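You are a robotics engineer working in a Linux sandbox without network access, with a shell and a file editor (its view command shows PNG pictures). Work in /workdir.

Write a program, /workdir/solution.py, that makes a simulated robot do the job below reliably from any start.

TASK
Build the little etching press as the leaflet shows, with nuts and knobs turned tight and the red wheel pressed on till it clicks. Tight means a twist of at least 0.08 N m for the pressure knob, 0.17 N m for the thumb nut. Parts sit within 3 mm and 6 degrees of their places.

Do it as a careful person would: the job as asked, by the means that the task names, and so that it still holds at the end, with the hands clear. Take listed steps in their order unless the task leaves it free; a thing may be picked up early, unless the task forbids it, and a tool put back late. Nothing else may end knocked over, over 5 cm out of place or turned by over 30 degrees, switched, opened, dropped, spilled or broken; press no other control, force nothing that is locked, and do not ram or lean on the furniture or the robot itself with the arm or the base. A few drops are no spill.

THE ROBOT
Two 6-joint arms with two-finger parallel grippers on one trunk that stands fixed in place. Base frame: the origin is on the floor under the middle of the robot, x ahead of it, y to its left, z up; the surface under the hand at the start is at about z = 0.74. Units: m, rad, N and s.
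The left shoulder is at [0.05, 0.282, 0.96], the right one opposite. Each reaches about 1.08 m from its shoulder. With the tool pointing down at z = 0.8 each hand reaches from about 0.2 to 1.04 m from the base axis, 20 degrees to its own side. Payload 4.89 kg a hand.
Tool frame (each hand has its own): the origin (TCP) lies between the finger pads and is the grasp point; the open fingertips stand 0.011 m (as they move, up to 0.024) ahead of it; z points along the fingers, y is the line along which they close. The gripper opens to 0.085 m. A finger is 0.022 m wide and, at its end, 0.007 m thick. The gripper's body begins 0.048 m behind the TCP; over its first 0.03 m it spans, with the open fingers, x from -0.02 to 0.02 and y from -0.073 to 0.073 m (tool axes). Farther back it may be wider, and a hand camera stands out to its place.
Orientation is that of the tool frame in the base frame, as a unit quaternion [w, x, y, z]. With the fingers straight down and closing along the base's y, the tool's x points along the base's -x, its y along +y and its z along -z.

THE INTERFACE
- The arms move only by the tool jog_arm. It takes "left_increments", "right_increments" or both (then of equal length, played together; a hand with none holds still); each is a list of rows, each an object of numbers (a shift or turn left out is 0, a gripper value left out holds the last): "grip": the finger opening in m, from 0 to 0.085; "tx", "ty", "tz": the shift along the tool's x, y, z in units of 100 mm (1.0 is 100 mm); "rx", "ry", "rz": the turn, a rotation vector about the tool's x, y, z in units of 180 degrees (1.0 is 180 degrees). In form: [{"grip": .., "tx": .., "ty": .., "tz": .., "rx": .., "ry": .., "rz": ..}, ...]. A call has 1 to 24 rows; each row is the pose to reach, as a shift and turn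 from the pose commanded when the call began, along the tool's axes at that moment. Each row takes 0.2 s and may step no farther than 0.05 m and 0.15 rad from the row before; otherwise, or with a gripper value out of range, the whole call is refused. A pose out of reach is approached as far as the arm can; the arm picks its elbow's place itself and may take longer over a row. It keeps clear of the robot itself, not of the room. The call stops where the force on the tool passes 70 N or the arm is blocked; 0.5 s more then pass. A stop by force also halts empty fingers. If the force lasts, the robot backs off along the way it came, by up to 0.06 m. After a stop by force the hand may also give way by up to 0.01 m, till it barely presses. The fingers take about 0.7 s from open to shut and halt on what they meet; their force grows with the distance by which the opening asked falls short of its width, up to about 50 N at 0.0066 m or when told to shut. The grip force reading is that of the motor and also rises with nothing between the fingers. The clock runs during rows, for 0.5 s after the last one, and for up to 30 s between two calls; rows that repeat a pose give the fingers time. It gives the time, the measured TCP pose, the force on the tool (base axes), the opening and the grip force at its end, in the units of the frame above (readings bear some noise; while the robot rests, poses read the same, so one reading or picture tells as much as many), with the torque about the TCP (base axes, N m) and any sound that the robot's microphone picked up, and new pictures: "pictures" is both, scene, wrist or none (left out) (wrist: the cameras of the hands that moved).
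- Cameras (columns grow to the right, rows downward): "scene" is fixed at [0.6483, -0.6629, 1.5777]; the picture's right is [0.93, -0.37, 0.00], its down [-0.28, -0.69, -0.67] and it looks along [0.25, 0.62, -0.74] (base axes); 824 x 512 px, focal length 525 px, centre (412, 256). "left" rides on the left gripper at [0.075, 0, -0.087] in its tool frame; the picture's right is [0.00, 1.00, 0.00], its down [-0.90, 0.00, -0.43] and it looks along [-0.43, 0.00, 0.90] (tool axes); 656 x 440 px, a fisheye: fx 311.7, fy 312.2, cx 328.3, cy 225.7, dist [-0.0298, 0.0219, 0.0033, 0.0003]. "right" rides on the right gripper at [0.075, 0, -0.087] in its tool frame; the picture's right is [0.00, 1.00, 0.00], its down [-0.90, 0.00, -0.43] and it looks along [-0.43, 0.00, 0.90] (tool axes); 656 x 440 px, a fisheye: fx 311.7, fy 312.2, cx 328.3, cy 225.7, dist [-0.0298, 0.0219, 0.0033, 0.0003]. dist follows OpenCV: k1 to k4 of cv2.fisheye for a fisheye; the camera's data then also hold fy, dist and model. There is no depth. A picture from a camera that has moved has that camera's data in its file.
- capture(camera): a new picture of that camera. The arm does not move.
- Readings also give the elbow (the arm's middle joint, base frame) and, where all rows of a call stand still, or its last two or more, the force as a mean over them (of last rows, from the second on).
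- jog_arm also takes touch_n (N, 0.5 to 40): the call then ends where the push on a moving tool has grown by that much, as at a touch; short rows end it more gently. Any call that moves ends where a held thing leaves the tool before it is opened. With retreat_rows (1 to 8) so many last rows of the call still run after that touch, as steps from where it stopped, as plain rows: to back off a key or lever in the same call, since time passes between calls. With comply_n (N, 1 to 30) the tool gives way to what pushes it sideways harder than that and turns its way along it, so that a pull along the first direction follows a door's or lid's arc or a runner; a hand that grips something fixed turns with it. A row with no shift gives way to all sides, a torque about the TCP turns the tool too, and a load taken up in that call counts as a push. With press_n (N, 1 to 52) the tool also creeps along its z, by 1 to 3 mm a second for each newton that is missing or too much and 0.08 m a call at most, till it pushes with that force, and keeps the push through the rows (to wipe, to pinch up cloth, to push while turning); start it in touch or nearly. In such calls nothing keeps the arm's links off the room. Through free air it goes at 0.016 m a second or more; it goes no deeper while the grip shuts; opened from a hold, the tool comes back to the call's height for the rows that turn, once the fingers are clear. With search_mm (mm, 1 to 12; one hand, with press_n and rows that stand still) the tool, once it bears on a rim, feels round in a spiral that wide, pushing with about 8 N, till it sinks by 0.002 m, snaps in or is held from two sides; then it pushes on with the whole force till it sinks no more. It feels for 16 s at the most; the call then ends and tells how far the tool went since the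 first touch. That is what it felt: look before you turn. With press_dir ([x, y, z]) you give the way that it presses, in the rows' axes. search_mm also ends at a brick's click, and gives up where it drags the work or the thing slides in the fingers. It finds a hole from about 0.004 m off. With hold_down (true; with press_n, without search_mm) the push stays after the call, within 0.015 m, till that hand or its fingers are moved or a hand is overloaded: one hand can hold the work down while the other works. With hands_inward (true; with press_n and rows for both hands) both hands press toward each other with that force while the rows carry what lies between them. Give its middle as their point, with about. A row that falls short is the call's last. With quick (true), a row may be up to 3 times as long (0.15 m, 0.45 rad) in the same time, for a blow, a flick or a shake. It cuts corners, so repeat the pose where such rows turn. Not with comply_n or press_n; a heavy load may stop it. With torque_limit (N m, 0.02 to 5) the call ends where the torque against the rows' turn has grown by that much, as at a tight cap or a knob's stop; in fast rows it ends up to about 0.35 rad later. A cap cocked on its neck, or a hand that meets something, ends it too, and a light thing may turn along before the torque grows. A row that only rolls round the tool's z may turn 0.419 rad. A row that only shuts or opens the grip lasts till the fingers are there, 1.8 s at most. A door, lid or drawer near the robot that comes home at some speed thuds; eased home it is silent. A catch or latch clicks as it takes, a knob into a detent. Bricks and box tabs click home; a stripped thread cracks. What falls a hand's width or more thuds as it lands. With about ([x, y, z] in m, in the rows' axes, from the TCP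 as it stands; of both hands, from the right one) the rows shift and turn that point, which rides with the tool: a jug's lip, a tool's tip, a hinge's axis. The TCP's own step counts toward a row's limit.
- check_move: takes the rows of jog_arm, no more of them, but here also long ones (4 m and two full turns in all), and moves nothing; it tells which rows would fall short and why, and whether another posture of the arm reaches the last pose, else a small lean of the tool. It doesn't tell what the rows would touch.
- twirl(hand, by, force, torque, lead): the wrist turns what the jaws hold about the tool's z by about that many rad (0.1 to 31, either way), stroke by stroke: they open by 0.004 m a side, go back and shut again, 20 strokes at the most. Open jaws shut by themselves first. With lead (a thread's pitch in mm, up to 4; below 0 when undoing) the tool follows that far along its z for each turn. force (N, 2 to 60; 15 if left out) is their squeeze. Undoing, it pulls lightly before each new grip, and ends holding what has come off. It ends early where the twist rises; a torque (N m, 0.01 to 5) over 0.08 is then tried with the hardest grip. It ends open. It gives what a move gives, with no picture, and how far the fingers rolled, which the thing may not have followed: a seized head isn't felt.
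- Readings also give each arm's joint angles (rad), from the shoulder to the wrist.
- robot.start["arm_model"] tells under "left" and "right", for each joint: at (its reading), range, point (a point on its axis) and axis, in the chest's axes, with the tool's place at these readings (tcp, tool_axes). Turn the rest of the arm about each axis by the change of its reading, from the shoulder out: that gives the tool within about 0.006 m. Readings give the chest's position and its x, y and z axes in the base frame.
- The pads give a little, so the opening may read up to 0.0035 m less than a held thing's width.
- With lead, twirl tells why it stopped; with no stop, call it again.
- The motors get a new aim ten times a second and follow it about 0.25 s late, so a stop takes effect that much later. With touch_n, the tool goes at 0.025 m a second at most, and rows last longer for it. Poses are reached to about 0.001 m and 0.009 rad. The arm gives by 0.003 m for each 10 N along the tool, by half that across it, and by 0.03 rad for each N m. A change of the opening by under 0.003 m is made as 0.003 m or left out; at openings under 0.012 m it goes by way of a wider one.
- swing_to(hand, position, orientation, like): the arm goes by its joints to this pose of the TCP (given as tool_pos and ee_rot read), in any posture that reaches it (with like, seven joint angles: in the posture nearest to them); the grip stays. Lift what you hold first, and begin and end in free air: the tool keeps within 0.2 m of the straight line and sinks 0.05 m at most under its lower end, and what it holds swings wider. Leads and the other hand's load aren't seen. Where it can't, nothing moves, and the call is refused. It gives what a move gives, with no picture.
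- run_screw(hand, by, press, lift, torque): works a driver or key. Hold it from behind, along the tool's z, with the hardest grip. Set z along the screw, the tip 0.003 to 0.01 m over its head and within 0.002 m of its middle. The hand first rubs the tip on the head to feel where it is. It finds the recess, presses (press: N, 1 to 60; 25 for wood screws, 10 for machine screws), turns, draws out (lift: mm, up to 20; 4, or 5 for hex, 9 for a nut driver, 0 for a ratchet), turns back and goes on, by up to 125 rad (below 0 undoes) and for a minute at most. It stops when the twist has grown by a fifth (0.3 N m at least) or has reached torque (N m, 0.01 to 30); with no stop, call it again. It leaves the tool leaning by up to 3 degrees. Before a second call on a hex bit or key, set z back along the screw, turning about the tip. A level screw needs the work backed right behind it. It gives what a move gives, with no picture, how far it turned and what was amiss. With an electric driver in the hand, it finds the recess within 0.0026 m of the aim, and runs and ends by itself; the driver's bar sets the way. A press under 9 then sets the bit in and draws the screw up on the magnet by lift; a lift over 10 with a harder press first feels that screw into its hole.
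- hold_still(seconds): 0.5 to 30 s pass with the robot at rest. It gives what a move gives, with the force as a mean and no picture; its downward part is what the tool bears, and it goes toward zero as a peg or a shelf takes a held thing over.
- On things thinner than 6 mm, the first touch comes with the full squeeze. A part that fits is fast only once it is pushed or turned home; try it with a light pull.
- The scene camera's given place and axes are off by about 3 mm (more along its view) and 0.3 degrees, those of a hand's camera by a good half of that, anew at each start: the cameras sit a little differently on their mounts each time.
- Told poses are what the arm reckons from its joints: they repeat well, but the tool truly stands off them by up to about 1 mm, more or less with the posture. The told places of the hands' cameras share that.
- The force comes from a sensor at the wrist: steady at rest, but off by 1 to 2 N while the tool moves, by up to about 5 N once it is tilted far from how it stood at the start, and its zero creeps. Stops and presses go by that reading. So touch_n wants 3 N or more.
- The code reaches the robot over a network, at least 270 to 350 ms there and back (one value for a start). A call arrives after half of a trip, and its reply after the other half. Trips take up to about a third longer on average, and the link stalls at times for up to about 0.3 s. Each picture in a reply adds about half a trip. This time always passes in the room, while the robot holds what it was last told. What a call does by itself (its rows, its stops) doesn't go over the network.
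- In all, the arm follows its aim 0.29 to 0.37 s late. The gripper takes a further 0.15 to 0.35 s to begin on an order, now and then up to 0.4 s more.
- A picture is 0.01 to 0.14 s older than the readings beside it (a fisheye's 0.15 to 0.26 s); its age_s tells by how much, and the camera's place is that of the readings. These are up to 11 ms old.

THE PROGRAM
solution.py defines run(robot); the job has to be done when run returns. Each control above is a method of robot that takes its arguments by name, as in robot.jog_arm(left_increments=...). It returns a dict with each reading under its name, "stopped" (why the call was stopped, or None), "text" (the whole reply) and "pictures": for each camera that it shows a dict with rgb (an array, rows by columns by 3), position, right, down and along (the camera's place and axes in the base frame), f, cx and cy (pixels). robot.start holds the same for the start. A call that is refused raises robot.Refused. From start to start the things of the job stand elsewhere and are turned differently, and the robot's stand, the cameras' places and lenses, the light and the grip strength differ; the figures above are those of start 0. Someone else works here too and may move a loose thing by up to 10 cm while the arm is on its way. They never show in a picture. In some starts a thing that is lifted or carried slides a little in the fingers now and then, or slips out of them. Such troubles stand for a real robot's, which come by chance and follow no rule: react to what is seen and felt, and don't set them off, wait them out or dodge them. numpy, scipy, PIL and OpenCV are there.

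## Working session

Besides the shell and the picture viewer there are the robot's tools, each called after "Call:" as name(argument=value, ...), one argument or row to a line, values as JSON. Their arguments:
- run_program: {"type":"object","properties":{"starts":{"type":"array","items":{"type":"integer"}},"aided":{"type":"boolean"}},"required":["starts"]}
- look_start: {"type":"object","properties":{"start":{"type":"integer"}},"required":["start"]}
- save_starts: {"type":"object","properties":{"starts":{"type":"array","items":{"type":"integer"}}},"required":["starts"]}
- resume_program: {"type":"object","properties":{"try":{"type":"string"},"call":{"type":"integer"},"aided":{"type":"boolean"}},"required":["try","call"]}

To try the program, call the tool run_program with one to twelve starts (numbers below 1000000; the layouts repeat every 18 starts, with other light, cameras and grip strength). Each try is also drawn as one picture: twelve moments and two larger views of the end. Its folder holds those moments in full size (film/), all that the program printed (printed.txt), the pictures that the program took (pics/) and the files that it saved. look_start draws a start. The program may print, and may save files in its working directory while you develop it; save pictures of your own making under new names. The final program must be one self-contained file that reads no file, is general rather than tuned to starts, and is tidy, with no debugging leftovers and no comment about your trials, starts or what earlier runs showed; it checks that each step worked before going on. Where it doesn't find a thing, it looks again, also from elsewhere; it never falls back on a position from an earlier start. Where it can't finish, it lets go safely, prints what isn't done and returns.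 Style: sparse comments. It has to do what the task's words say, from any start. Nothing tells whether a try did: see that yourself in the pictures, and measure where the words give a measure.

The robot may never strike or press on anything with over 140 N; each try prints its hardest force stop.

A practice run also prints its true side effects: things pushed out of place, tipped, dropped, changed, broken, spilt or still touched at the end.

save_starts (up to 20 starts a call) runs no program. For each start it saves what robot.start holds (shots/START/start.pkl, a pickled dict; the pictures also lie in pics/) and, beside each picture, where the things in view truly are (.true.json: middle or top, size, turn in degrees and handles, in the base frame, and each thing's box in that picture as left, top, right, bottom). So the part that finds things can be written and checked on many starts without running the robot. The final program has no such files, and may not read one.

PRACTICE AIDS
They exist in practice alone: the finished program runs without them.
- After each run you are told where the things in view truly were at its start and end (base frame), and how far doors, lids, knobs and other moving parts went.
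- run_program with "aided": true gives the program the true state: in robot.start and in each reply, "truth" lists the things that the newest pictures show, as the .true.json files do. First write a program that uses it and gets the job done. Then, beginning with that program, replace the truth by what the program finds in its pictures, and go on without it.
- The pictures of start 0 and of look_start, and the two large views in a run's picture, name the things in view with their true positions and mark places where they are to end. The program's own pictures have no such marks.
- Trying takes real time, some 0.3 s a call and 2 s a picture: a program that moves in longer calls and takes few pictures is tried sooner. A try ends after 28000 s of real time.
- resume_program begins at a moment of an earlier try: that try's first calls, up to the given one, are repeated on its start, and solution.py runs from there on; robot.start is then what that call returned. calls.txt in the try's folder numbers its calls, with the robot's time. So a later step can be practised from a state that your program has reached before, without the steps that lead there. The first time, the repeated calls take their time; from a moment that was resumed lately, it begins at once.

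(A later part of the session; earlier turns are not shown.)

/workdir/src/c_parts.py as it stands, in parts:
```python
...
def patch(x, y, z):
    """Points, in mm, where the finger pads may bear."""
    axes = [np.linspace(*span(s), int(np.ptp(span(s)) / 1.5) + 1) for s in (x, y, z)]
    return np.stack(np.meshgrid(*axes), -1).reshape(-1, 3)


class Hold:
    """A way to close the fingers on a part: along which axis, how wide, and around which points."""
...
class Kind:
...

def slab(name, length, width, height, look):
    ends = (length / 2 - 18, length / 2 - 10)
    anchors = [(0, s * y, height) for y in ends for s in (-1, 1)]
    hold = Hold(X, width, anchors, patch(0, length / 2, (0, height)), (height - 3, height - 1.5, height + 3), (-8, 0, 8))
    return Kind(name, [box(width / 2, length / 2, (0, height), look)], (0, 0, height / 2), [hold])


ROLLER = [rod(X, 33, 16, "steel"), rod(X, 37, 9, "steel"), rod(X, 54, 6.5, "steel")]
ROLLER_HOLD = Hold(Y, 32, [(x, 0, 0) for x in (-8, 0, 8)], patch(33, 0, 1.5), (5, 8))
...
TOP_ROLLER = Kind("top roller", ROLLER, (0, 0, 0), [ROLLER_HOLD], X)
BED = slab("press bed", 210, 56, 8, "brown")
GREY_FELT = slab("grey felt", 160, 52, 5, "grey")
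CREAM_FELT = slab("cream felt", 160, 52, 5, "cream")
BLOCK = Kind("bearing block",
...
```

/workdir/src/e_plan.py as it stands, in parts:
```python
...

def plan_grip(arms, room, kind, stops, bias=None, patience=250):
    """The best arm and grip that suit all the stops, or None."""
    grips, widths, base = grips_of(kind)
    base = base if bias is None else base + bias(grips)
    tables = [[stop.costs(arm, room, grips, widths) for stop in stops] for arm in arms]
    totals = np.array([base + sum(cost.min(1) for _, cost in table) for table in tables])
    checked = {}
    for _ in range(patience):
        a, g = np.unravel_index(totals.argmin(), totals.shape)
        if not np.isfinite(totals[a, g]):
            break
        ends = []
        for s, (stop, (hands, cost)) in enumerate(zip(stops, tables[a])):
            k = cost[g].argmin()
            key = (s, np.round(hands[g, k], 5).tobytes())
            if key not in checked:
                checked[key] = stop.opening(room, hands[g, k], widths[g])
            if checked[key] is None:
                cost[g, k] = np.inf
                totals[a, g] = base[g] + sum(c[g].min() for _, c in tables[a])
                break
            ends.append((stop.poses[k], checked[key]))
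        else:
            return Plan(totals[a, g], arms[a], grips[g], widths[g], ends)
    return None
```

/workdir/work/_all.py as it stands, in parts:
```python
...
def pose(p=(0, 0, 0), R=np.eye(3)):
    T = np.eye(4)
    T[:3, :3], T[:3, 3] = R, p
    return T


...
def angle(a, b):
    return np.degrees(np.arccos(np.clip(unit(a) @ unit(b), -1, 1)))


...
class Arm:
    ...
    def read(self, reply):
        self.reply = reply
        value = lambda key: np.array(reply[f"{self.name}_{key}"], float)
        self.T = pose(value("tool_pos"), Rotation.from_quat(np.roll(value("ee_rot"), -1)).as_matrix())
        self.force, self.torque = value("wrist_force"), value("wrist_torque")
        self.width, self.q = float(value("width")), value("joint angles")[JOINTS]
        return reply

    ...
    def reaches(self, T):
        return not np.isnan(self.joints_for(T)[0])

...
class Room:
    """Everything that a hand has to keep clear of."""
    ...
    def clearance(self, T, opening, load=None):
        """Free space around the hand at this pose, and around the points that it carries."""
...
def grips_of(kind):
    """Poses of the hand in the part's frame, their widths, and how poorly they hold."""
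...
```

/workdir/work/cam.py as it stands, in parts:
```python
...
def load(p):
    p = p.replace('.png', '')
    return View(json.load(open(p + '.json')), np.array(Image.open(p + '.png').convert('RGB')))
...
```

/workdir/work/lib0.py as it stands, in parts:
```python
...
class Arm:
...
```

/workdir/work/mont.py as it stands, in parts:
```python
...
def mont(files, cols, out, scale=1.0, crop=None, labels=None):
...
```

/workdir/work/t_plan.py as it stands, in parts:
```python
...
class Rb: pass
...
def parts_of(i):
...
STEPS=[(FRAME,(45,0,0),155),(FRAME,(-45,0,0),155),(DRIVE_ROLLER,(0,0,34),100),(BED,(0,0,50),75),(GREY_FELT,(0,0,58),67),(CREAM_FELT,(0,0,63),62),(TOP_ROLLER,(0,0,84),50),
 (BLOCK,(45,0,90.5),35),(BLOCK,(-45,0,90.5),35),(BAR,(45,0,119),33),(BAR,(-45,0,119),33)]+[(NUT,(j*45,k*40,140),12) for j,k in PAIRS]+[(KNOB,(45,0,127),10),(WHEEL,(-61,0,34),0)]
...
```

View /workdir/start0/pics/000_scene.png

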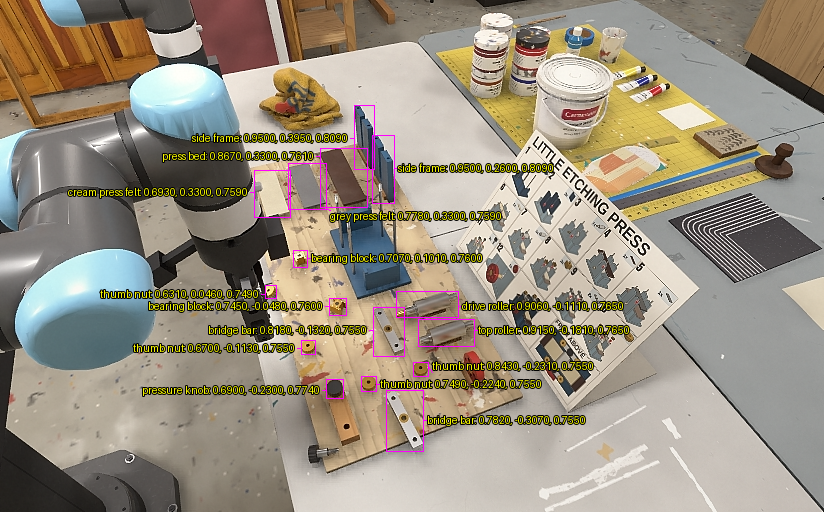

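```bash
cd /workdir; ls runs/*/ runs/004_start0/pics | head -120; cat solution.py; cat work/mont.py; cat shots/0/pics/000_scene.true.json | head -c 2500
```

```text
runs/002_start0/:
calls.txt
film
film.png
pics
printed.txt
solution.py

runs/003_start0/:
calls.txt
film
film.png
pics
printed.txt
solution.py

runs/004_start0/:
calls.txt
film
film.png
pics
printed.txt
solution.py

runs/004_start0/pics:
000_left.json
000_left.png
000_right.json
000_right.png
000_scene.json
000_scene.png
003_right.json
003_right.png
005_right.json
005_right.png
006_right.json
006_right.png
010_right.json
010_right.png
011_right.json
011_right.png
013_right.json
013_right.png
017_right.json
017_right.png
018_right.json
018_right.png
022_right.json
022_right.png
026_right.json
026_right.png
030_right.json
030_right.png
034_right.json
034_right.png
038_right.json
038_right.png
043_right.json
043_right.png
047_right.json
047_right.png
053_left.json
053_left.png
057_left.json
057_left.png
061_left.json
061_left.png
065_left.json
065_left.png
069_left.json
069_left.png
073_left.json
073_left.png
077_left.json
077_left.png
081_left.json
081_left.png

runs/005_start0/:
calls.txt
film
film.png
pics
printed.txt
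solution.py
import numpy as np, cv2, pickle, time
from scipy.spatial.transform import Rotation as Rot

def qmat(q):
    return Rot.from_quat([q[1], q[2], q[3], q[0]]).as_matrix()
def matq(R):
    x, y, z, w = Rot.from_matrix(R).as_quat()
    return [float(w), float(x), float(y), float(z)]
def rot(axis, a):
    axis = np.asarray(axis, float)
    return Rot.from_rotvec(axis / np.linalg.norm(axis) * a).as_matrix()
X, Y, Z = np.eye(3)
DOWN = np.diag([-1., 1., -1.])
def down(yaw=0., pitch=0.):
    return rot(Z, np.radians(yaw)) @ rot(Y, -np.radians(pitch)) @ DOWN
CAM = np.array([0.075, 0, -0.087])
LOOK = np.array([-0.4287, 0, 0.9035])

class Arm:
    def __init__(s, robot, name):
        s.robot, s.name = robot, name
        s.read(robot.start)
        s.cp, s.cR = s.p.copy(), s.R.copy()
    def read(s, r):
        s.r = r
        n = s.name
        s.p = np.array(r[n + '_tool_pos']); s.R = qmat(r[n + '_ee_rot'])
        s.f = np.array(r[n + '_wrist_force']); s.t = np.array(r[n + '_wrist_torque'])
        s.w = r[n + '_width']; s.g = r[n + '_finger_force']; s.q = np.array(r[n + '_joint angles'])
    def row(s, p, R, grip=None):
        t = s.cR.T @ (p - s.cp) * 10
        w = Rot.from_matrix(s.cR.T @ R).as_rotvec() / np.pi
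        d = dict(tx=t[0], ty=t[1], tz=t[2], rx=w[0], ry=w[1], rz=w[2])
        if grip is not None: d['grip'] = grip
        return {k: float(v) for k, v in d.items()}
    def go(s, p=None, R=None, grip=None, pic=None, step=0.045, hold=0, **kw):
        p = s.cp if p is None else np.array(p, float); R = s.cR if R is None else R
        w = Rot.from_matrix(s.cR.T @ R).as_rotvec()
        n = max(1, int(np.ceil(np.linalg.norm(p - s.cp) / step)), int(np.ceil(np.linalg.norm(w) / 0.14)))
        path = [(s.cp + (p - s.cp) * k / n, s.cR @ Rot.from_rotvec(w * k / n).as_matrix()) for k in range(1, n + 1)] + [(p, R)] * hold
        while path:
            part, path = path[:20], path[20:]
            a = dict(kw); a[s.name + '_increments'] = [s.row(*q, grip) for q in part]
            if pic and not path: a['pictures'] = pic
            r = s.robot.jog_arm(**a); s.read(r)
            s.cp, s.cR = part[-1]
            if r['stopped']:
                print('STOP', r['stopped']); s.cp, s.cR = s.p.copy(), s.R.copy(); break
        return r
    def look(s, target, dist, yaw=0., pitch=0.):
        R = down(yaw, pitch)
        p = np.array(target) - R @ (LOOK * dist + CAM)
        r = s.go(p, R, pic='wrist', hold=1)
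        print('look', s.name, target, dist, yaw, pitch, 'err', np.round(s.p - p, 4), 'q', s.q, 't', r['time_s'])
        return r
import numpy as np
from scipy.spatial.transform import Rotation as Rot
def rotm(a, t):
    x, y, z = a; c, s = np.cos(t), np.sin(t); C = 1 - c
    return np.array([[c+x*x*C, x*y*C-z*s, x*z*C+y*s],[y*x*C+z*s, c+y*y*C, y*z*C-x*s],[z*x*C-y*s, z*y*C+x*s, c+z*z*C]])
class Kin:
    def __init__(s, start, name):
        m = start['arm_model'][name]; k = [0, 1, 3, 4, 5, 6]
        s.c = np.array(start['chest position']); s.k = k
        s.at = np.array(m['at'])[k]; s.P = np.array(m['point'])[k] + s.c
        s.A = np.array(m['axis'])[k]; s.A /= np.linalg.norm(s.A, axis=1)[:, None]
        s.t = np.array(m['tcp']) + s.c; s.T = np.array(m['tool_axes']).T
        s.lo, s.hi = np.array(m['range'])[k].T
    def fk(s, q):
        R = np.eye(3); t = np.zeros(3); P = []; A = []
        for j in range(6):
            P.append(R @ s.P[j] + t); A.append(R @ s.A[j])
            r = rotm(s.A[j], q[j] - s.at[j]); t = t + R @ (s.P[j] - r @ s.P[j]); R = R @ r
        return R @ s.t + t, R @ s.T, np.array(P), np.array(A)
    def ik(s, p, R, q=None):
        q = s.at.copy() if q is None else np.array(q, float)
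        for i in range(60):
            t, T, P, A = s.fk(q)
            e = np.r_[p - t, Rot.from_matrix(R @ T.T).as_rotvec() * 0.3]
            if np.linalg.norm(e) < 1e-5: break
            J = np.vstack([np.cross(A, t - P).T, A.T * 0.3])
            d = np.linalg.solve(J.T @ J + 1e-4 * np.eye(6), J.T @ e)
            q = np.clip(q + d * min(1, 0.4 / np.abs(d).max()), s.lo, s.hi)
        return q, np.linalg.norm(e)

def run(robot):
    L, A = Arm(robot, 'left'), Arm(robot, 'right')
    A.go([0.55, -0.12, 1.0], down(0, 0))
    R = down(-90, 65)
    L.go(np.array([0.55, 0.19, 1.05]) - R @ CAM, R, pic='both', hold=1)
    print(L.r['text'])
    A.go(None, down(90, 0)); robot.capture(camera='left')
    for g in (0.07, 0.056, 0.04, 0.026, 0.014, 0.0):
        A.go(grip=g, hold=2, pic='wrist'); print(g, A.w, A.g); robot.capture(camera='left')
    A.go(None, down(0, 0)); robot.capture(camera='left')
    A.go(None, down(-90, 0)); robot.capture(camera='left')
    A.go([0.55, -0.12, 0.92], down(0, 0), grip=0.085); robot.capture(camera='left')
    print(A.r['text'])
import sys, numpy as np
from PIL import Image, ImageDraw
def mont(files, cols, out, scale=1.0, crop=None, labels=None):
    ims=[Image.open(f).convert('RGB') if isinstance(f,str) else Image.fromarray(f) for f in files]
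    if crop: ims=[i.crop(crop) for i in ims]
    ims=[i.resize((int(i.width*scale),int(i.height*scale)),Image.LANCZOS) for i in ims]
    w=max(i.width for i in ims);h=max(i.height for i in ims)
    rows=(len(ims)+cols-1)//cols
    M=Image.new('RGB',(w*cols,h*rows))
    for k,i in enumerate(ims):
        if labels:
            d=ImageDraw.Draw(i); d.rectangle((0,0,8+6*len(str(labels[k])),13),fill=(0,0,0)); d.text((2,1),str(labels[k]),fill=(255,255,0))
        M.paste(i,((k%cols)*w,(k//cols)*h))
    M.save(out)
{"time_s": 0.0, "things": [{"name": "drive roller", "centre": [0.906, -0.111, 0.765], "size": [0.032, 0.032, 0.126], "yaw": -90.0, "tilt": 90, "foot_top_z": [0.748, 0.782], "box": [396, 291, 458, 317]}, {"name": "top roller", "centre": [0.915, -0.181, 0.765], "size": [0.032, 0.032, 0.108], "yaw": -90.0, "tilt": 90, "foot_top_z": [0.748, 0.782], "box": [418, 319, 474, 346]}, {"name": "press bed", "centre": [0.867, 0.33, 0.761], "size": [0.21, 0.056, 0.008], "yaw": -90.0, "tilt": 0, "foot_top_z": [0.757, 0.765], "box": [320, 148, 367, 207]}, {"name": "grey press felt", "centre": [0.778, 0.33, 0.759], "size": [0.16, 0.052, 0.005], "yaw": -90.0, "tilt": 0, "foot_top_z": [0.757, 0.762], "box": [288, 163, 326, 209]}, {"name": "cream press felt", "centre": [0.693, 0.33, 0.759], "size": [0.16, 0.052, 0.005], "yaw": -90.0, "tilt": 0, "foot_top_z": [0.757, 0.762], "box": [254, 170, 290, 217]}, {"name": "side frame", "centre": [0.95, 0.395, 0.809], "size": [0.104, 0.014, 0.119], "yaw": -90.0, "tilt": 0, "foot_top_z": [0.749, 0.868], "box": [354, 105, 374, 169]}, {"name": "bearing block", "centre": [0.745, -0.048, 0.76], "size": [0.026, 0.021, 0.022], "yaw": 136.0, "tilt": 0, "foot_top_z": [0.749, 0.771], "box": [329, 298, 346, 315]}, {"name": "bridge bar", "centre": [0.818, -0.132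, 0.755], "size": [0.104, 0.018, 0.012], "yaw": 93.0, "tilt": 0, "foot_top_z": [0.749, 0.761], "box": [373, 307, 404, 356]}, {"name": "side frame", "centre": [0.95, 0.26, 0.809], "size": [0.104, 0.014, 0.119], "yaw": -90.0, "tilt": 0, "foot_top_z": [0.749, 0.868], "box": [372, 135, 394, 203]}, {"name": "bearing block", "centre": [0.707, 0.101, 0.76], "size": [0.026, 0.021, 0.022], "yaw": 94.0, "tilt": 0, "foot_top_z": [0.749, 0.771], "box": [293, 250, 307, 267]}, {"name": "bridge bar", "centre": [0.782, -0.307, 0.755], "size": [0.104, 0.018, 0.012], "yaw": 95.0, "tilt": 0, "foot_top_z": [0.749, 0.761], "box": [386, 390, 423, 451]}, {"name": "thumb nut", "centre": [0.631, 0.046, 0.749], "size": [0.025, 0.025, 0.013], "yaw": -87.0, "tilt": 22, "foot_top_z": [0.737, 0.76], "box": [265, 285, 276, 298]}, {"name": "thumb nut", "centre": [0.67, -0.113, 0.755], "size": [0.025, 0.025, 0.013], "yaw": 125.0, "tilt": 0, "foot_top_z": [0.749, 0.762], "box": [301, 340, 315, 354]}, {"name": "thumb nut", "centre": [0.749, -0.224, 0.755], "size": [0.025, 0.025, 0.013], "yaw": -90.0, "tilt": 0, "foot_top_z": [0.749, 0.762], "box": [361, 376, 376, 391]}, {"name": "thumb nut", "centre": [0.843, -0.231, 0.755], 
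```

```bash
cd /workdir/work; python3 -c "
from mont import mont
import glob
f=sorted(glob.glob('/workdir/runs/004_start0/pics/0[0-9][0-9]_[lr]*.png'))[2:]
print(len(f))
mont(f[:12],3,'m.png',scale=0.9,labels=[x[-14:] for x in f[:12]])
mont(f[12:],3,'m2.png',scale=0.9,labels=[x[-14:] for x in f[12:]])
"; ls ../runs/002_start0/pics ../runs/003_start0/pics
```

```text
23
../runs/002_start0/pics:
000_left.json
000_left.png
000_right.json
000_right.png
000_scene.json
000_scene.png
001_right.json
001_right.png
001_scene.json
001_scene.png
002_right.json
002_right.png
003_right.json
003_right.png
004_right.json
004_right.png
007_right.json
007_right.png
009_right.json
009_right.png
010_right.json
010_right.png
011_right.json
011_right.png
014_left.json
014_left.png
016_left.json
016_left.png

../runs/003_start0/pics:
000_left.json
000_left.png
000_right.json
000_right.png
000_scene.json
000_scene.png
002_right.json
002_right.png
003_right.json
003_right.png
005_right.json
005_right.png
006_right.json
006_right.png
007_right.json
007_right.png
009_right.json
009_right.png
010_right.json
010_right.png
012_right.json
012_right.png
013_right.json
013_right.png
014_right.json
014_right.png
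016_right.json
016_right.png
017_right.json
017_right.png
018_right.json
018_right.png
020_right.json
020_right.png
```

View /workdir/work/m.png

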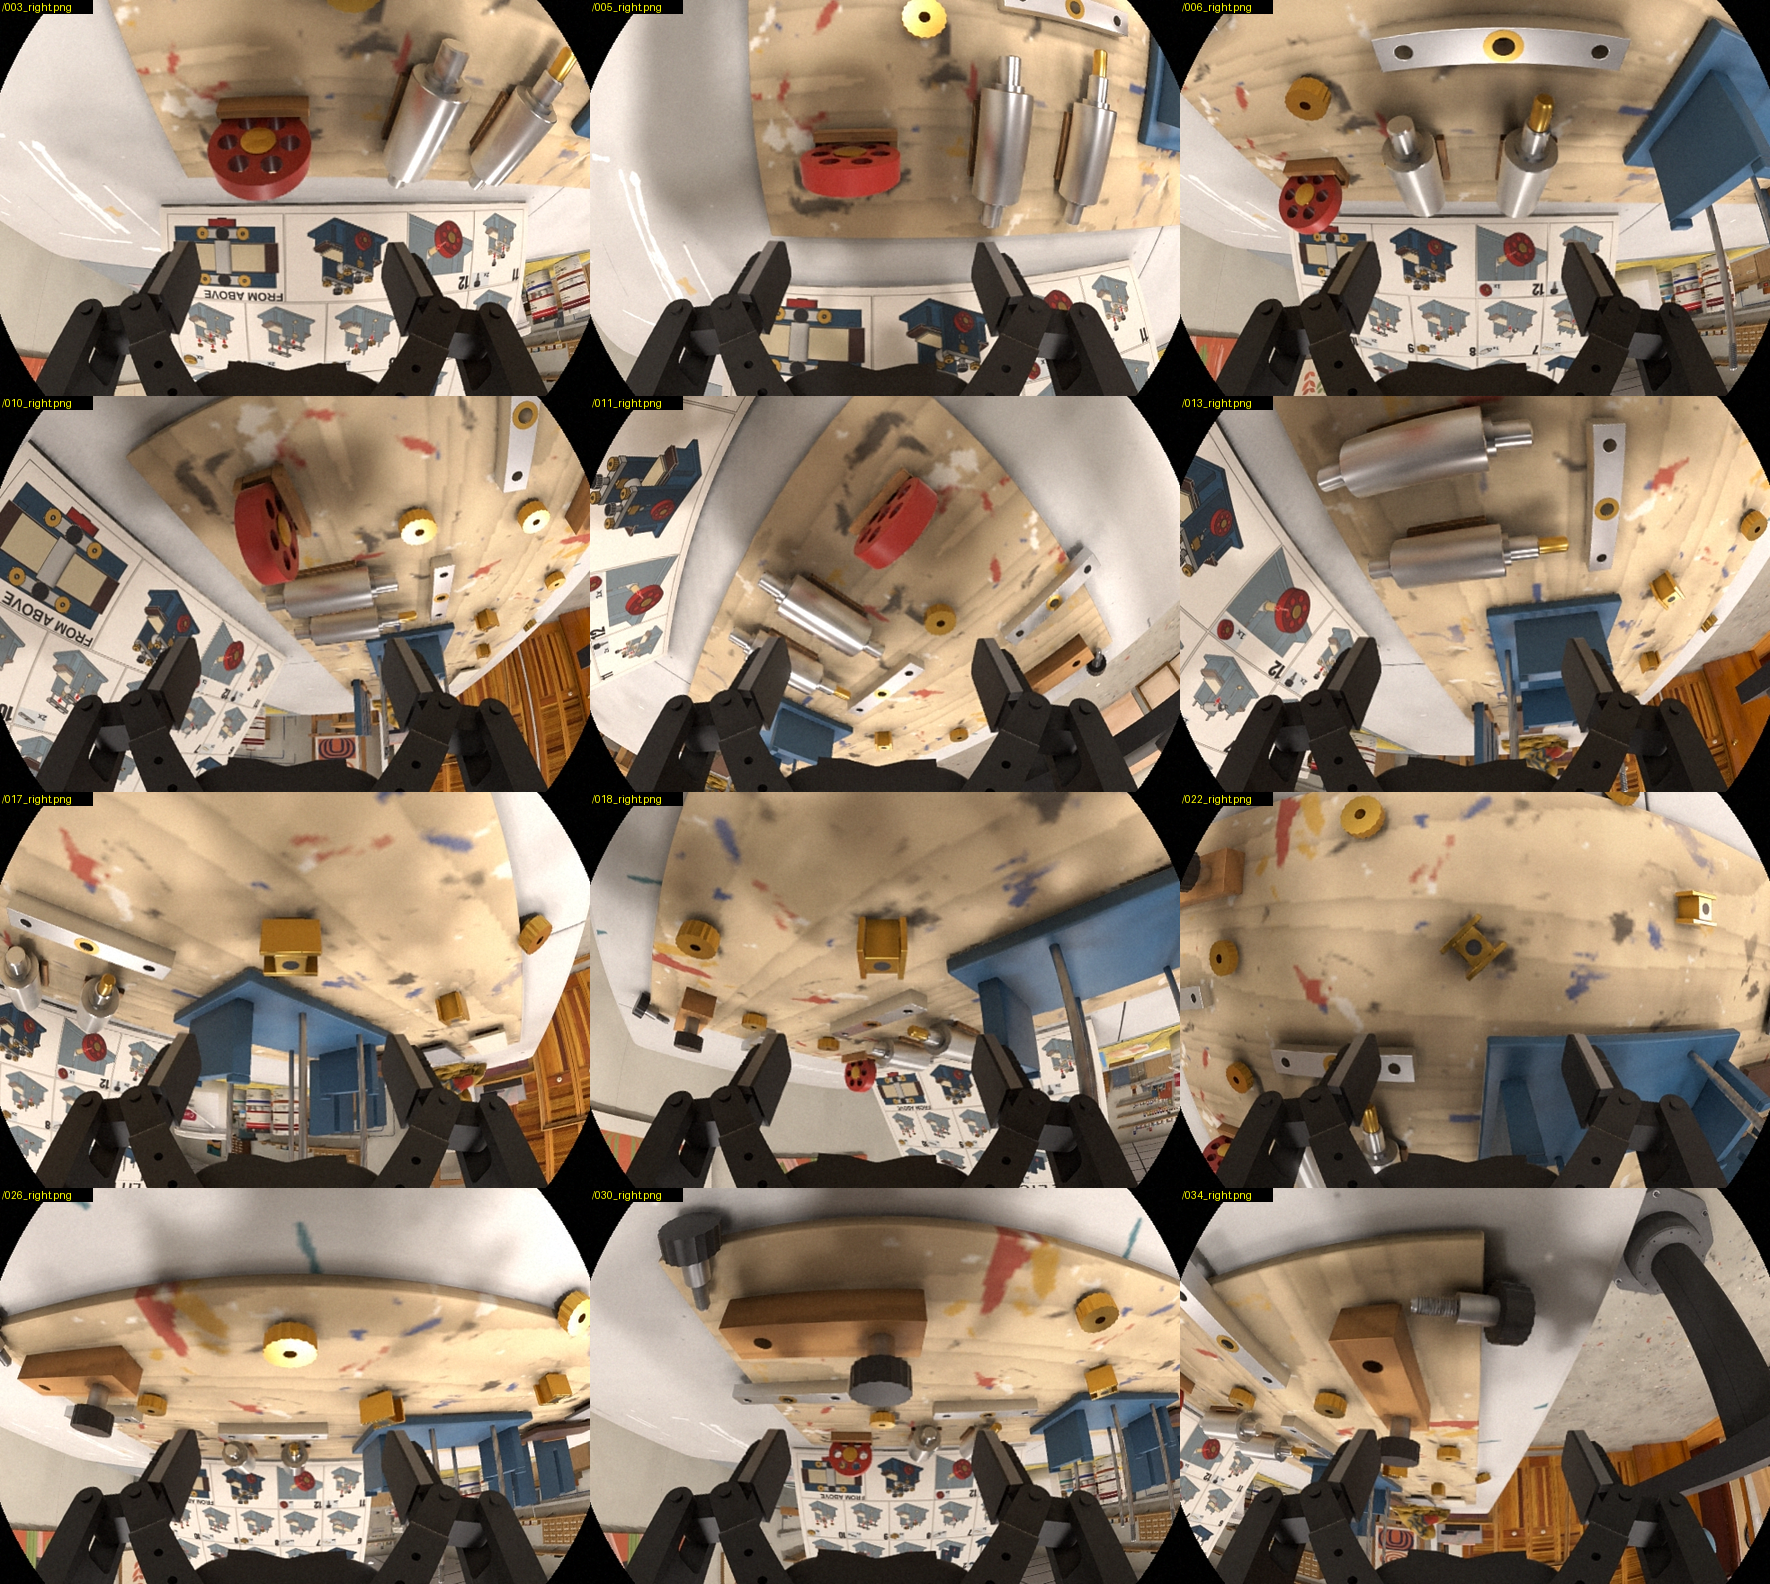

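View /workdir/work/m2.png

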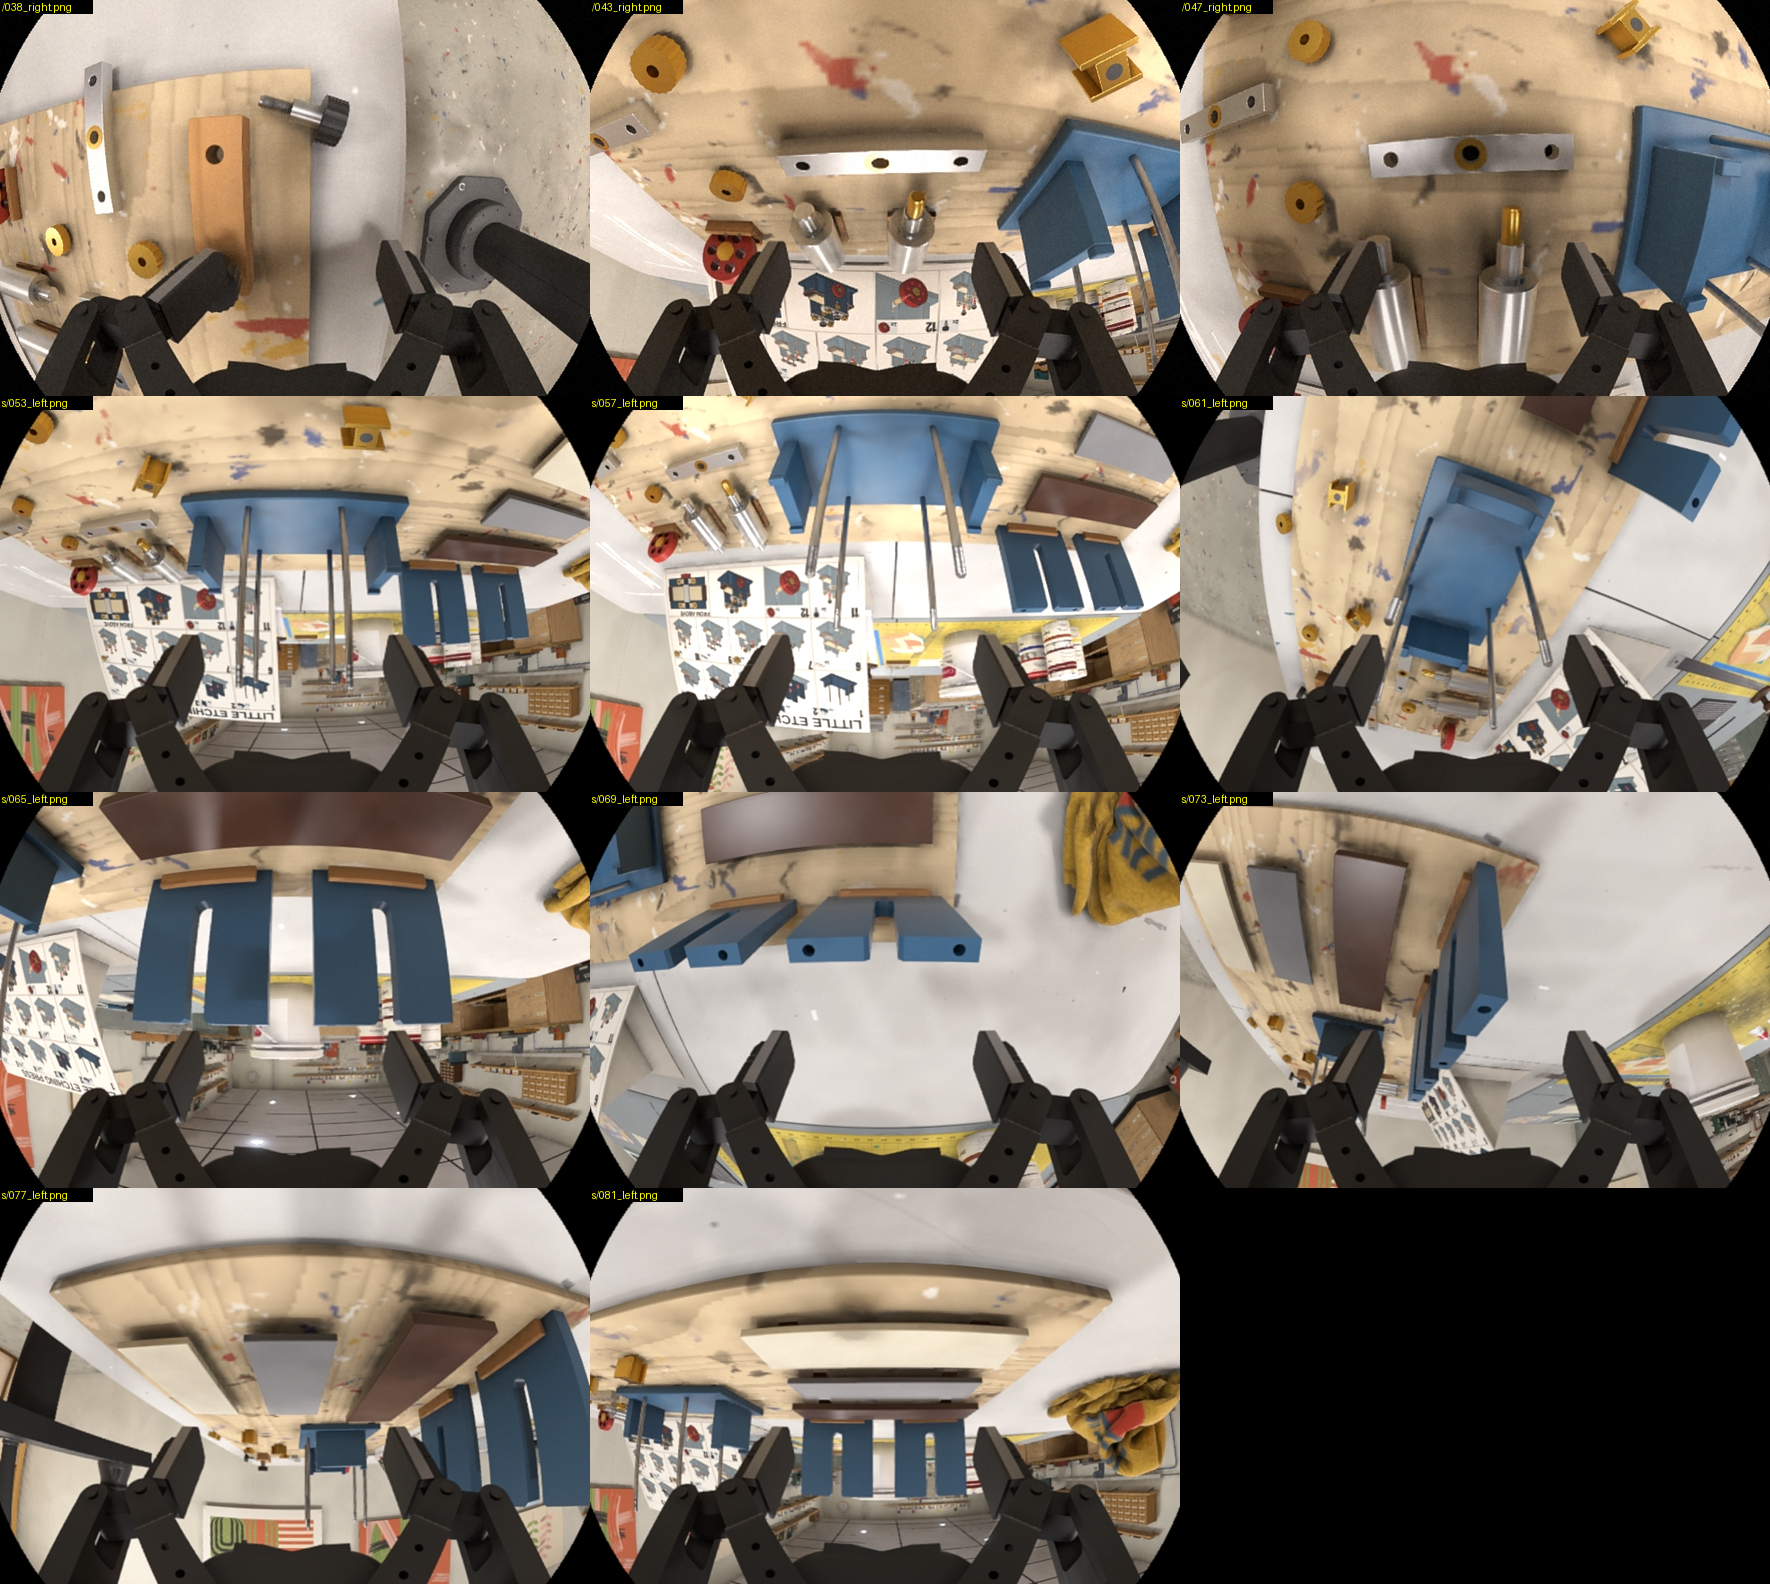

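```bash
cd /workdir; python3 - <<'E'
import re
s=open('src/c_parts.py').read()
old=s[s.index('def slab('):s.index('ROLLER = [')]
new='''def slab(name, length, width, height, look, places):
    hold = Hold(X, width, [(0, k * y, height) for y in places for k in (-1, 1)], patch(0, length / 2, (0, height)),
                (3.6,) if height < 6 else (5, 7, 10))
    return Kind(name, [box(width / 2, length / 2, (0, height), look)], (0, 0, height / 2), [hold])


'''
s=s.replace(old,new)
s=s.replace('210, 56, 8, "brown")','210, 56, 8, "brown", (62, 63.5, 65, 105))').replace('160, 52, 5, "grey")','160, 52, 5, "grey", (68, 72))').replace('160, 52, 5, "cream")','160, 52, 5, "cream", (68, 72))')
open('src/c_parts.py','w').write(s)
E
cd work; python3 t_plan.py 0 1 3
```

```text
0 0.06 side frame: l c4.8 lean 30/30 (0.6s); side frame: l c3.2 lean 15/15 (0.2s); drive roller: r c1.9 lean 8/8 (2.3s); press bed: l c3.0 lean 15/15 (10.1s); grey felt: NONE (4.0s); cream felt: NONE (3.6s); top roller: r c1.2 lean 15/15 (0.4s); bearing block: l c1.6 lean 22/22 (0.5s); bearing block: l c1.2 lean 0/0 (0.4s); bridge bar: l c2.4 lean 22/22 (0.7s); bridge bar: r c1.3 lean 8/8 (0.1s); thumb nut: l c2.9 lean 15/15 (0.7s); thumb nut: l c1.9 lean 0/0 (0.5s); thumb nut: l c2.5 lean 15/15 (0.4s); thumb nut: r c3.6 lean 30/30 (0.4s); pressure knob: l c1.8 lean 15/15 (0.5s); red wheel: r c2.3 lean 15/15 (0.7s)
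1 -0.04 side frame: l c5.5 lean 45/45 (0.2s); side frame: l c4.0 lean 30/30 (0.1s); drive roller: r c1.0 lean 8/8 (0.2s); press bed: l c3.0 lean 15/15 (4.1s); grey felt: NONE (3.0s); cream felt: NONE (5.6s); top roller: r c1.0 lean 8/8 (0.3s); bearing block: r c1.8 lean 22/22 (0.2s); bearing block: r c1.2 lean 0/0 (0.2s); bridge bar: r c2.6 lean 22/22 (0.1s); bridge bar: r c1.0 lean 0/0 (0.1s); thumb nut: r c1.9 lean 0/0 (0.4s); thumb nut: r c1.9 lean 0/0 (0.4s); thumb nut: r c1.8 lean 8/8 (0.3s); thumb nut: r c2.0 lean 15/15 (0.4s); pressure knob: r c3.3 lean 29/45 (0.5s); red wheel: r c2.3 lean 15/15 (0.8s)
3 0.11 side frame: l c3.9 lean 30/30 (0.1s); side frame: l c2.9 lean 8/8 (0.1s); drive roller: NONE (2.8s); press bed: NONE (6.1s); grey felt: NONE (4.3s); cream felt: NONE (3.4s); top roller: r c1.7 lean 22/22 (0.4s); bearing block: l c1.5 lean 15/15 (0.2s); bearing block: NONE (0.0s); bridge bar: l c1.7 lean 15/15 (0.2s); bridge bar: r c1.7 lean 15/15 (0.1s); thumb nut: l c1.9 lean 0/0 (0.4s); thumb nut: l c1.9 lean 0/0 (0.5s); thumb nut: l c2.3 lean 8/8 (0.4s); thumb nut: l c2.3 lean 8/8 (0.4s); pressure knob: l c2.9 lean 29/38 (0.3s); red wheel: r c2.3 lean 15/15 (0.4s)
```

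```bash
cd /workdir/work; cat > t_dbg.py <<'E'
from t_plan import *
i=int(sys.argv[1])
rb=Rb(); rb.start=pickle.load(open(f'/workdir/shots/{i}/start.pkl','rb')); arms=[Arm(rb,n) for n in ('left','right')]
P,parts=parts_of(i)
for kind,at,rise in STEPS[:5]:
    part=[p for p in parts if p.kind is kind and not p.built][0]
    shape=(FIXTURE+KEEP_OUT).at(P)
    for p in parts:
        if p is not part: shape=shape+p.shape
    room=Room(shape); goal=P@pose(np.array(at)*MM)
    if kind in (BED,GREY_FELT):
        G,W,C=grips_of(kind); print(kind.name,len(G))
        for g,w,c in zip(G,W,C):
            lean=angle(g[:3,2],-Z)
            if lean<25 and g[1,3]>0:
                out=[]
                for T in (part.T,goal):
                    h=T@kind.alike@g
                    out.append([(arms[0].reaches(x),round(room.clearance(x,w)*1e3,1),round(room.clearance(x,w+.004)*1e3,1)) for x in h])
                print(np.round(g[:3,3]*1e3),np.round(g[:3,2],2),np.round(g[:3,0],1),round(c,1),out)
    part.T=goal; part.built=True
E
python3 t_dbg.py 3 | sed 's/np.float64//g' | tail -42
```

```text
[  0. 104.  18.] [ 0.    0.14 -0.99] [ 0.  -1.  -0.1] 4.7 [[(True, (4.6), (5.4)), (True, (4.6), (5.4))], [(True, (2.2), (2.2)), (True, (2.2), (2.2))]]
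[  0. 101.  22.] [ 0.    0.26 -0.97] [-0.   1.   0.3] 5.2 [[(True, (8.3), (9.2)), (True, (8.3), (9.2))], [(True, (2.2), (2.2)), (True, (2.2), (2.2))]]
[  0. 101.  22.] [ 0.    0.26 -0.97] [ 0.  -1.  -0.3] 5.2 [[(True, (8.3), (9.2)), (True, (8.3), (9.2))], [(True, (2.2), (2.2)), (True, (2.2), (2.2))]]
[  0. 102.  21.] [ 0.    0.26 -0.97] [-0.   1.   0.3] 4.9 [[(True, (6.4), (7.2)), (True, (6.4), (7.2))], [(True, (2.2), (2.2)), (True, (2.2), (2.2))]]
[  0. 102.  21.] [ 0.    0.26 -0.97] [ 0.  -1.  -0.3] 4.9 [[(True, (6.4), (7.2)), (True, (6.4), (7.2))], [(True, (2.2), (2.2)), (True, (2.2), (2.2))]]
[  0. 102.  18.] [ 0.    0.26 -0.97] [-0.   1.   0.3] 4.8 [[(True, (3.5), (4.4)), (True, (3.5), (4.4))], [(True, (2.2), (2.2)), (True, (2.2), (2.2))]]
[  0. 102.  18.] [ 0.    0.26 -0.97] [ 0.  -1.  -0.3] 4.8 [[(True, (3.5), (4.4)), (True, (3.5), (4.4))], [(True, (2.2), (2.2)), (True, (2.2), (2.2))]]
[ 0. 99. 22.] [ 0.    0.37 -0.93] [-0.   0.9  0.4] 5.2 [[(True, (7.2), (8.1)), (True, (7.2), (8.1))], [(True, (2.0), (2.0)), (True, (2.0), (2.0))]]
[ 0. 99. 22.] [ 0.    0.37 -0.93] [ 0.  -0.9 -0.4] 5.2 [[(True, (7.2), (8.1)), (True, (7.2), (8.1))], [(True, (2.0), (2.0)), (True, (2.0), (2.0))]]
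[  0. 100.  20.] [ 0.    0.37 -0.93] [-0.   0.9  0.4] 4.9 [[(True, (5.4), (6.2)), (True, (5.4), (6.2))], [(True, (2.0), (2.0)), (True, (2.0), (2.0))]]
[  0. 100.  20.] [ 0.    0.37 -0.93] [ 0.  -0.9 -0.4] 4.9 [[(True, (5.4), (6.2)), (True, (5.4), (6.2))], [(True, (2.0), (2.0)), (True, (2.0), (2.0))]]
[  0. 101.  17.] [ 0.    0.37 -0.93] [-0.   0.9  0.4] 4.8 [[(True, (2.6), (3.4)), (True, (2.6), (3.4))], [(True, (2.0), (2.0)), (True, (2.0), (2.0))]]
[  0. 101.  17.] [ 0.    0.37 -0.93] [ 0.  -0.9 -0.4] 4.8 [[(True, (2.6), (3.4)), (True, (2.6), (3.4))], [(True, (2.0), (2.0)), (True, (2.0), (2.0))]]
grey felt 204
[ 0. 74. 21.] [ 0.   -0.37 -0.93] [ 0.   0.9 -0.4] 3.0 [[(True, (-6.3), (-6.3)), (True, (5.0), (5.8))], [(True, (-2.0), (0.0)), (False, (-2.0), (-0.0))]]
[ 0. 74. 21.] [ 0.   -0.37 -0.93] [ 0.  -0.9  0.4] 3.0 [[(True, (5.0), (5.8)), (True, (5.0), (5.8))], [(True, (-2.0), (-0.0)), (False, (-2.0), (-0.0))]]
[ 0. 72. 22.] [ 0.   -0.26 -0.97] [ 0.   1.  -0.3] 2.6 [[(True, (6.2), (6.9)), (True, (6.2), (6.9))], [(True, (-1.3), (-0.0)), (True, (-1.3), (-0.0))]]
[ 0. 72. 22.] [ 0.   -0.26 -0.97] [ 0.  -1.   0.3] 2.6 [[(True, (6.2), (6.9)), (True, (6.2), (6.9))], [(True, (-1.3), (-0.0)), (True, (-1.3), (-0.0))]]
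[ 0. 70. 22.] [ 0.   -0.14 -0.99] [ 0.   1.  -0.1] 2.4 [[(True, (6.5), (8.2)), (True, (6.5), (8.2))], [(True, (-0.1), (0.7)), (True, (-0.1), (0.7))]]
[ 0. 70. 22.] [ 0.   -0.14 -0.99] [ 0.  -1.   0.1] 2.4 [[(True, (6.5), (8.2)), (True, (6.5), (8.2))], [(True, (-0.1), (0.7)), (True, (-0.1), (0.7))]]
[ 0. 68. 22.] [ 0.  0. -1.] [-0.  1.  0.] 2.2 [[(True, (6.1), (8.2)), (True, (6.1), (8.2))], [(True, (-4.0), (-5.0)), (True, (-4.0), (-5.0))]]
[ 0. 68. 22.] [ 0.  0. -1.] [ 0. -1.  0.] 2.2 [[(True, (6.1), (8.2)), (True, (6.1), (8.2))], [(True, (-4.0), (-5.0)), (True, (-4.0), (-5.0))]]
[ 0. 66. 22.] [ 0.    0.14 -0.99] [-0.   1.   0.1] 2.4 [[(True, (6.2), (8.1)), (True, (6.2), (8.1))], [(True, (-5.7), (-5.9)), (True, (-5.7), (-5.9))]]
[ 0. 66. 22.] [ 0.    0.14 -0.99] [ 0.  -1.  -0.1] 2.4 [[(True, (6.2), (8.1)), (True, (6.2), (8.1))], [(True, (-5.7), (-5.9)), (True, (-5.7), (-5.9))]]
[ 0. 64. 22.] [ 0.    0.26 -0.97] [-0.   1.   0.3] 2.6 [[(True, (6.2), (6.9)), (True, (6.2), (6.9))], [(True, (-7.5), (-8.5)), (True, (-7.5), (-8.5))]]
[ 0. 64. 22.] [ 0.    0.26 -0.97] [ 0.  -1.  -0.3] 2.6 [[(True, (6.2), (6.9)), (True, (6.2), (6.9))], [(True, (-7.5), (-8.5)), (True, (-7.5), (-8.5))]]
[ 0. 62. 21.] [ 0.    0.37 -0.93] [-0.   0.9  0.4] 2.9 [[(True, (5.0), (5.8)), (True, (5.0), (5.8))], [(True, (-7.5), (-8.5)), (True, (-7.5), (-8.5))]]
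[ 0. 62. 21.] [ 0.    0.37 -0.93] [ 0.  -0.9 -0.4] 2.9 [[(True, (5.0), (5.8)), (True, (5.0), (5.8))], [(True, (-7.5), (-8.5)), (True, (-7.5), (-8.5))]]
[ 0. 78. 21.] [ 0.   -0.37 -0.93] [ 0.   0.9 -0.4] 3.4 [[(True, (-6.3), (-6.3)), (True, (3.0), (3.0))], [(True, (-2.0), (-0.0)), (False, (-2.0), (-0.0))]]
[ 0. 78. 21.] [ 0.   -0.37 -0.93] [ 0.  -0.9  0.4] 3.4 [[(True, (5.0), (5.8)), (True, (5.0), (5.8))], [(True, (-2.0), (-0.0)), (False, (-2.0), (-0.0))]]
[ 0. 76. 22.] [ 0.   -0.26 -0.97] [ 0.   1.  -0.3] 2.9 [[(True, (6.2), (6.9)), (True, (6.2), (6.9))], [(True, (-1.3), (0.0)), (True, (-1.3), (-0.0))]]
[ 0. 76. 22.] [ 0.   -0.26 -0.97] [ 0.  -1.   0.3] 2.9 [[(True, (6.2), (6.9)), (True, (6.2), (6.9))], [(True, (-1.3), (-0.0)), (True, (-1.3), (-0.0))]]
[ 0. 74. 22.] [ 0.   -0.14 -0.99] [ 0.   1.  -0.1] 2.7 [[(True, (7.4), (8.2)), (True, (7.4), (8.2))], [(True, (-0.1), (0.7)), (True, (-0.1), (0.7))]]
[ 0. 74. 22.] [ 0.   -0.14 -0.99] [ 0.  -1.   0.1] 2.7 [[(True, (7.4), (8.2)), (True, (7.4), (8.2))], [(True, (-0.1), (0.7)), (True, (-0.1), (0.7))]]
[ 0. 72. 22.] [ 0.  0. -1.] [-0.  1.  0.] 2.7 [[(True, (7.9), (9.6)), (True, (7.9), (9.6))], [(True, (-1.0), (-1.0)), (True, (-1.0), (-1.0))]]
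[ 0. 72. 22.] [ 0.  0. -1.] [ 0. -1.  0.] 2.7 [[(True, (7.9), (9.6)), (True, (7.9), (9.6))], [(True, (-1.0), (-1.0)), (True, (-1.0), (-1.0))]]
[ 0. 70. 22.] [ 0.    0.14 -0.99] [-0.   1.   0.1] 2.8 [[(True, (7.4), (8.2)), (True, (7.4), (8.2))], [(True, (-4.0), (-5.8)), (True, (-4.0), (-5.8))]]
[ 0. 70. 22.] [ 0.    0.14 -0.99] [ 0.  -1.  -0.1] 2.8 [[(True, (7.4), (8.2)), (True, (7.4), (8.2))], [(True, (-4.0), (-5.8)), (True, (-4.0), (-5.8))]]
[ 0. 68. 22.] [ 0.    0.26 -0.97] [-0.   1.   0.3] 3.0 [[(True, (6.2), (6.9)), (True, (6.2), (6.9))], [(True, (-6.5), (-7.5)), (True, (-6.5), (-7.5))]]
[ 0. 68. 22.] [ 0.    0.26 -0.97] [ 0.  -1.  -0.3] 3.0 [[(True, (6.2), (6.9)), (True, (6.2), (6.9))], [(True, (-6.5), (-7.5)), (True, (-6.5), (-7.5))]]
[ 0. 66. 21.] [ 0.    0.37 -0.93] [-0.   0.9  0.4] 3.0 [[(True, (5.0), (5.8)), (True, (5.0), (5.8))], [(True, (-7.3), (-8.5)), (True, (-7.3), (-8.5))]]
[ 0. 66. 21.] [ 0.    0.37 -0.93] [ 0.  -0.9 -0.4] 3.0 [[(True, (5.0), (5.8)), (True, (5.0), (5.8))], [(True, (-7.3), (-8.5)), (True, (-7.3), (-8.5))]]
```

```bash
cd /workdir; python3 - <<'E'
s=open('src/c_parts.py').read()
s=s.replace('(3.6,) if height < 6','(1, 2.2, 3.6) if height < 6').replace('(68, 72))','(70, 73, 76))')
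open('src/c_parts.py','w').write(s)
s=open('src/e_plan.py').read()
s=s.replace('patience=250','patience=900')
open('src/e_plan.py','w').write(s)
E
cd work; python3 t_plan.py 0 3
```

```text
0 0.06 side frame: l c4.8 lean 30/30 (0.3s); side frame: l c3.2 lean 15/15 (0.1s); drive roller: r c1.9 lean 8/8 (1.1s); press bed: l c3.0 lean 15/15 (7.0s); grey felt: l c3.3 lean 8/8 (1.2s); cream felt: l c3.3 lean 8/8 (1.0s); top roller: r c1.2 lean 15/15 (0.4s); bearing block: l c1.6 lean 22/22 (0.5s); bearing block: l c1.2 lean 0/0 (0.4s); bridge bar: l c2.4 lean 22/22 (0.8s); bridge bar: r c1.3 lean 8/8 (0.1s); thumb nut: l c2.9 lean 15/15 (0.7s); thumb nut: l c1.9 lean 0/0 (0.4s); thumb nut: l c2.5 lean 15/15 (0.3s); thumb nut: r c3.6 lean 30/30 (0.3s); pressure knob: l c1.8 lean 15/15 (0.4s); red wheel: r c2.3 lean 15/15 (0.7s)
3 0.11 side frame: l c3.9 lean 30/30 (0.1s); side frame: l c2.9 lean 8/8 (0.1s); drive roller: NONE (4.1s); press bed: l c2.9 lean 15/15 (6.4s); grey felt: l c3.3 lean 8/8 (1.0s); cream felt: l c3.3 lean 8/8 (0.8s); top roller: r c1.7 lean 22/22 (0.4s); bearing block: l c1.5 lean 15/15 (0.2s); bearing block: NONE (0.0s); bridge bar: l c1.7 lean 15/15 (0.2s); bridge bar: r c1.7 lean 15/15 (0.1s); thumb nut: l c1.9 lean 0/0 (0.5s); thumb nut: l c1.9 lean 0/0 (0.4s); thumb nut: l c2.3 lean 8/8 (0.4s); thumb nut: l c2.3 lean 8/8 (0.4s); pressure knob: l c2.9 lean 29/38 (0.2s); red wheel: r c2.3 lean 15/15 (0.5s)
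```

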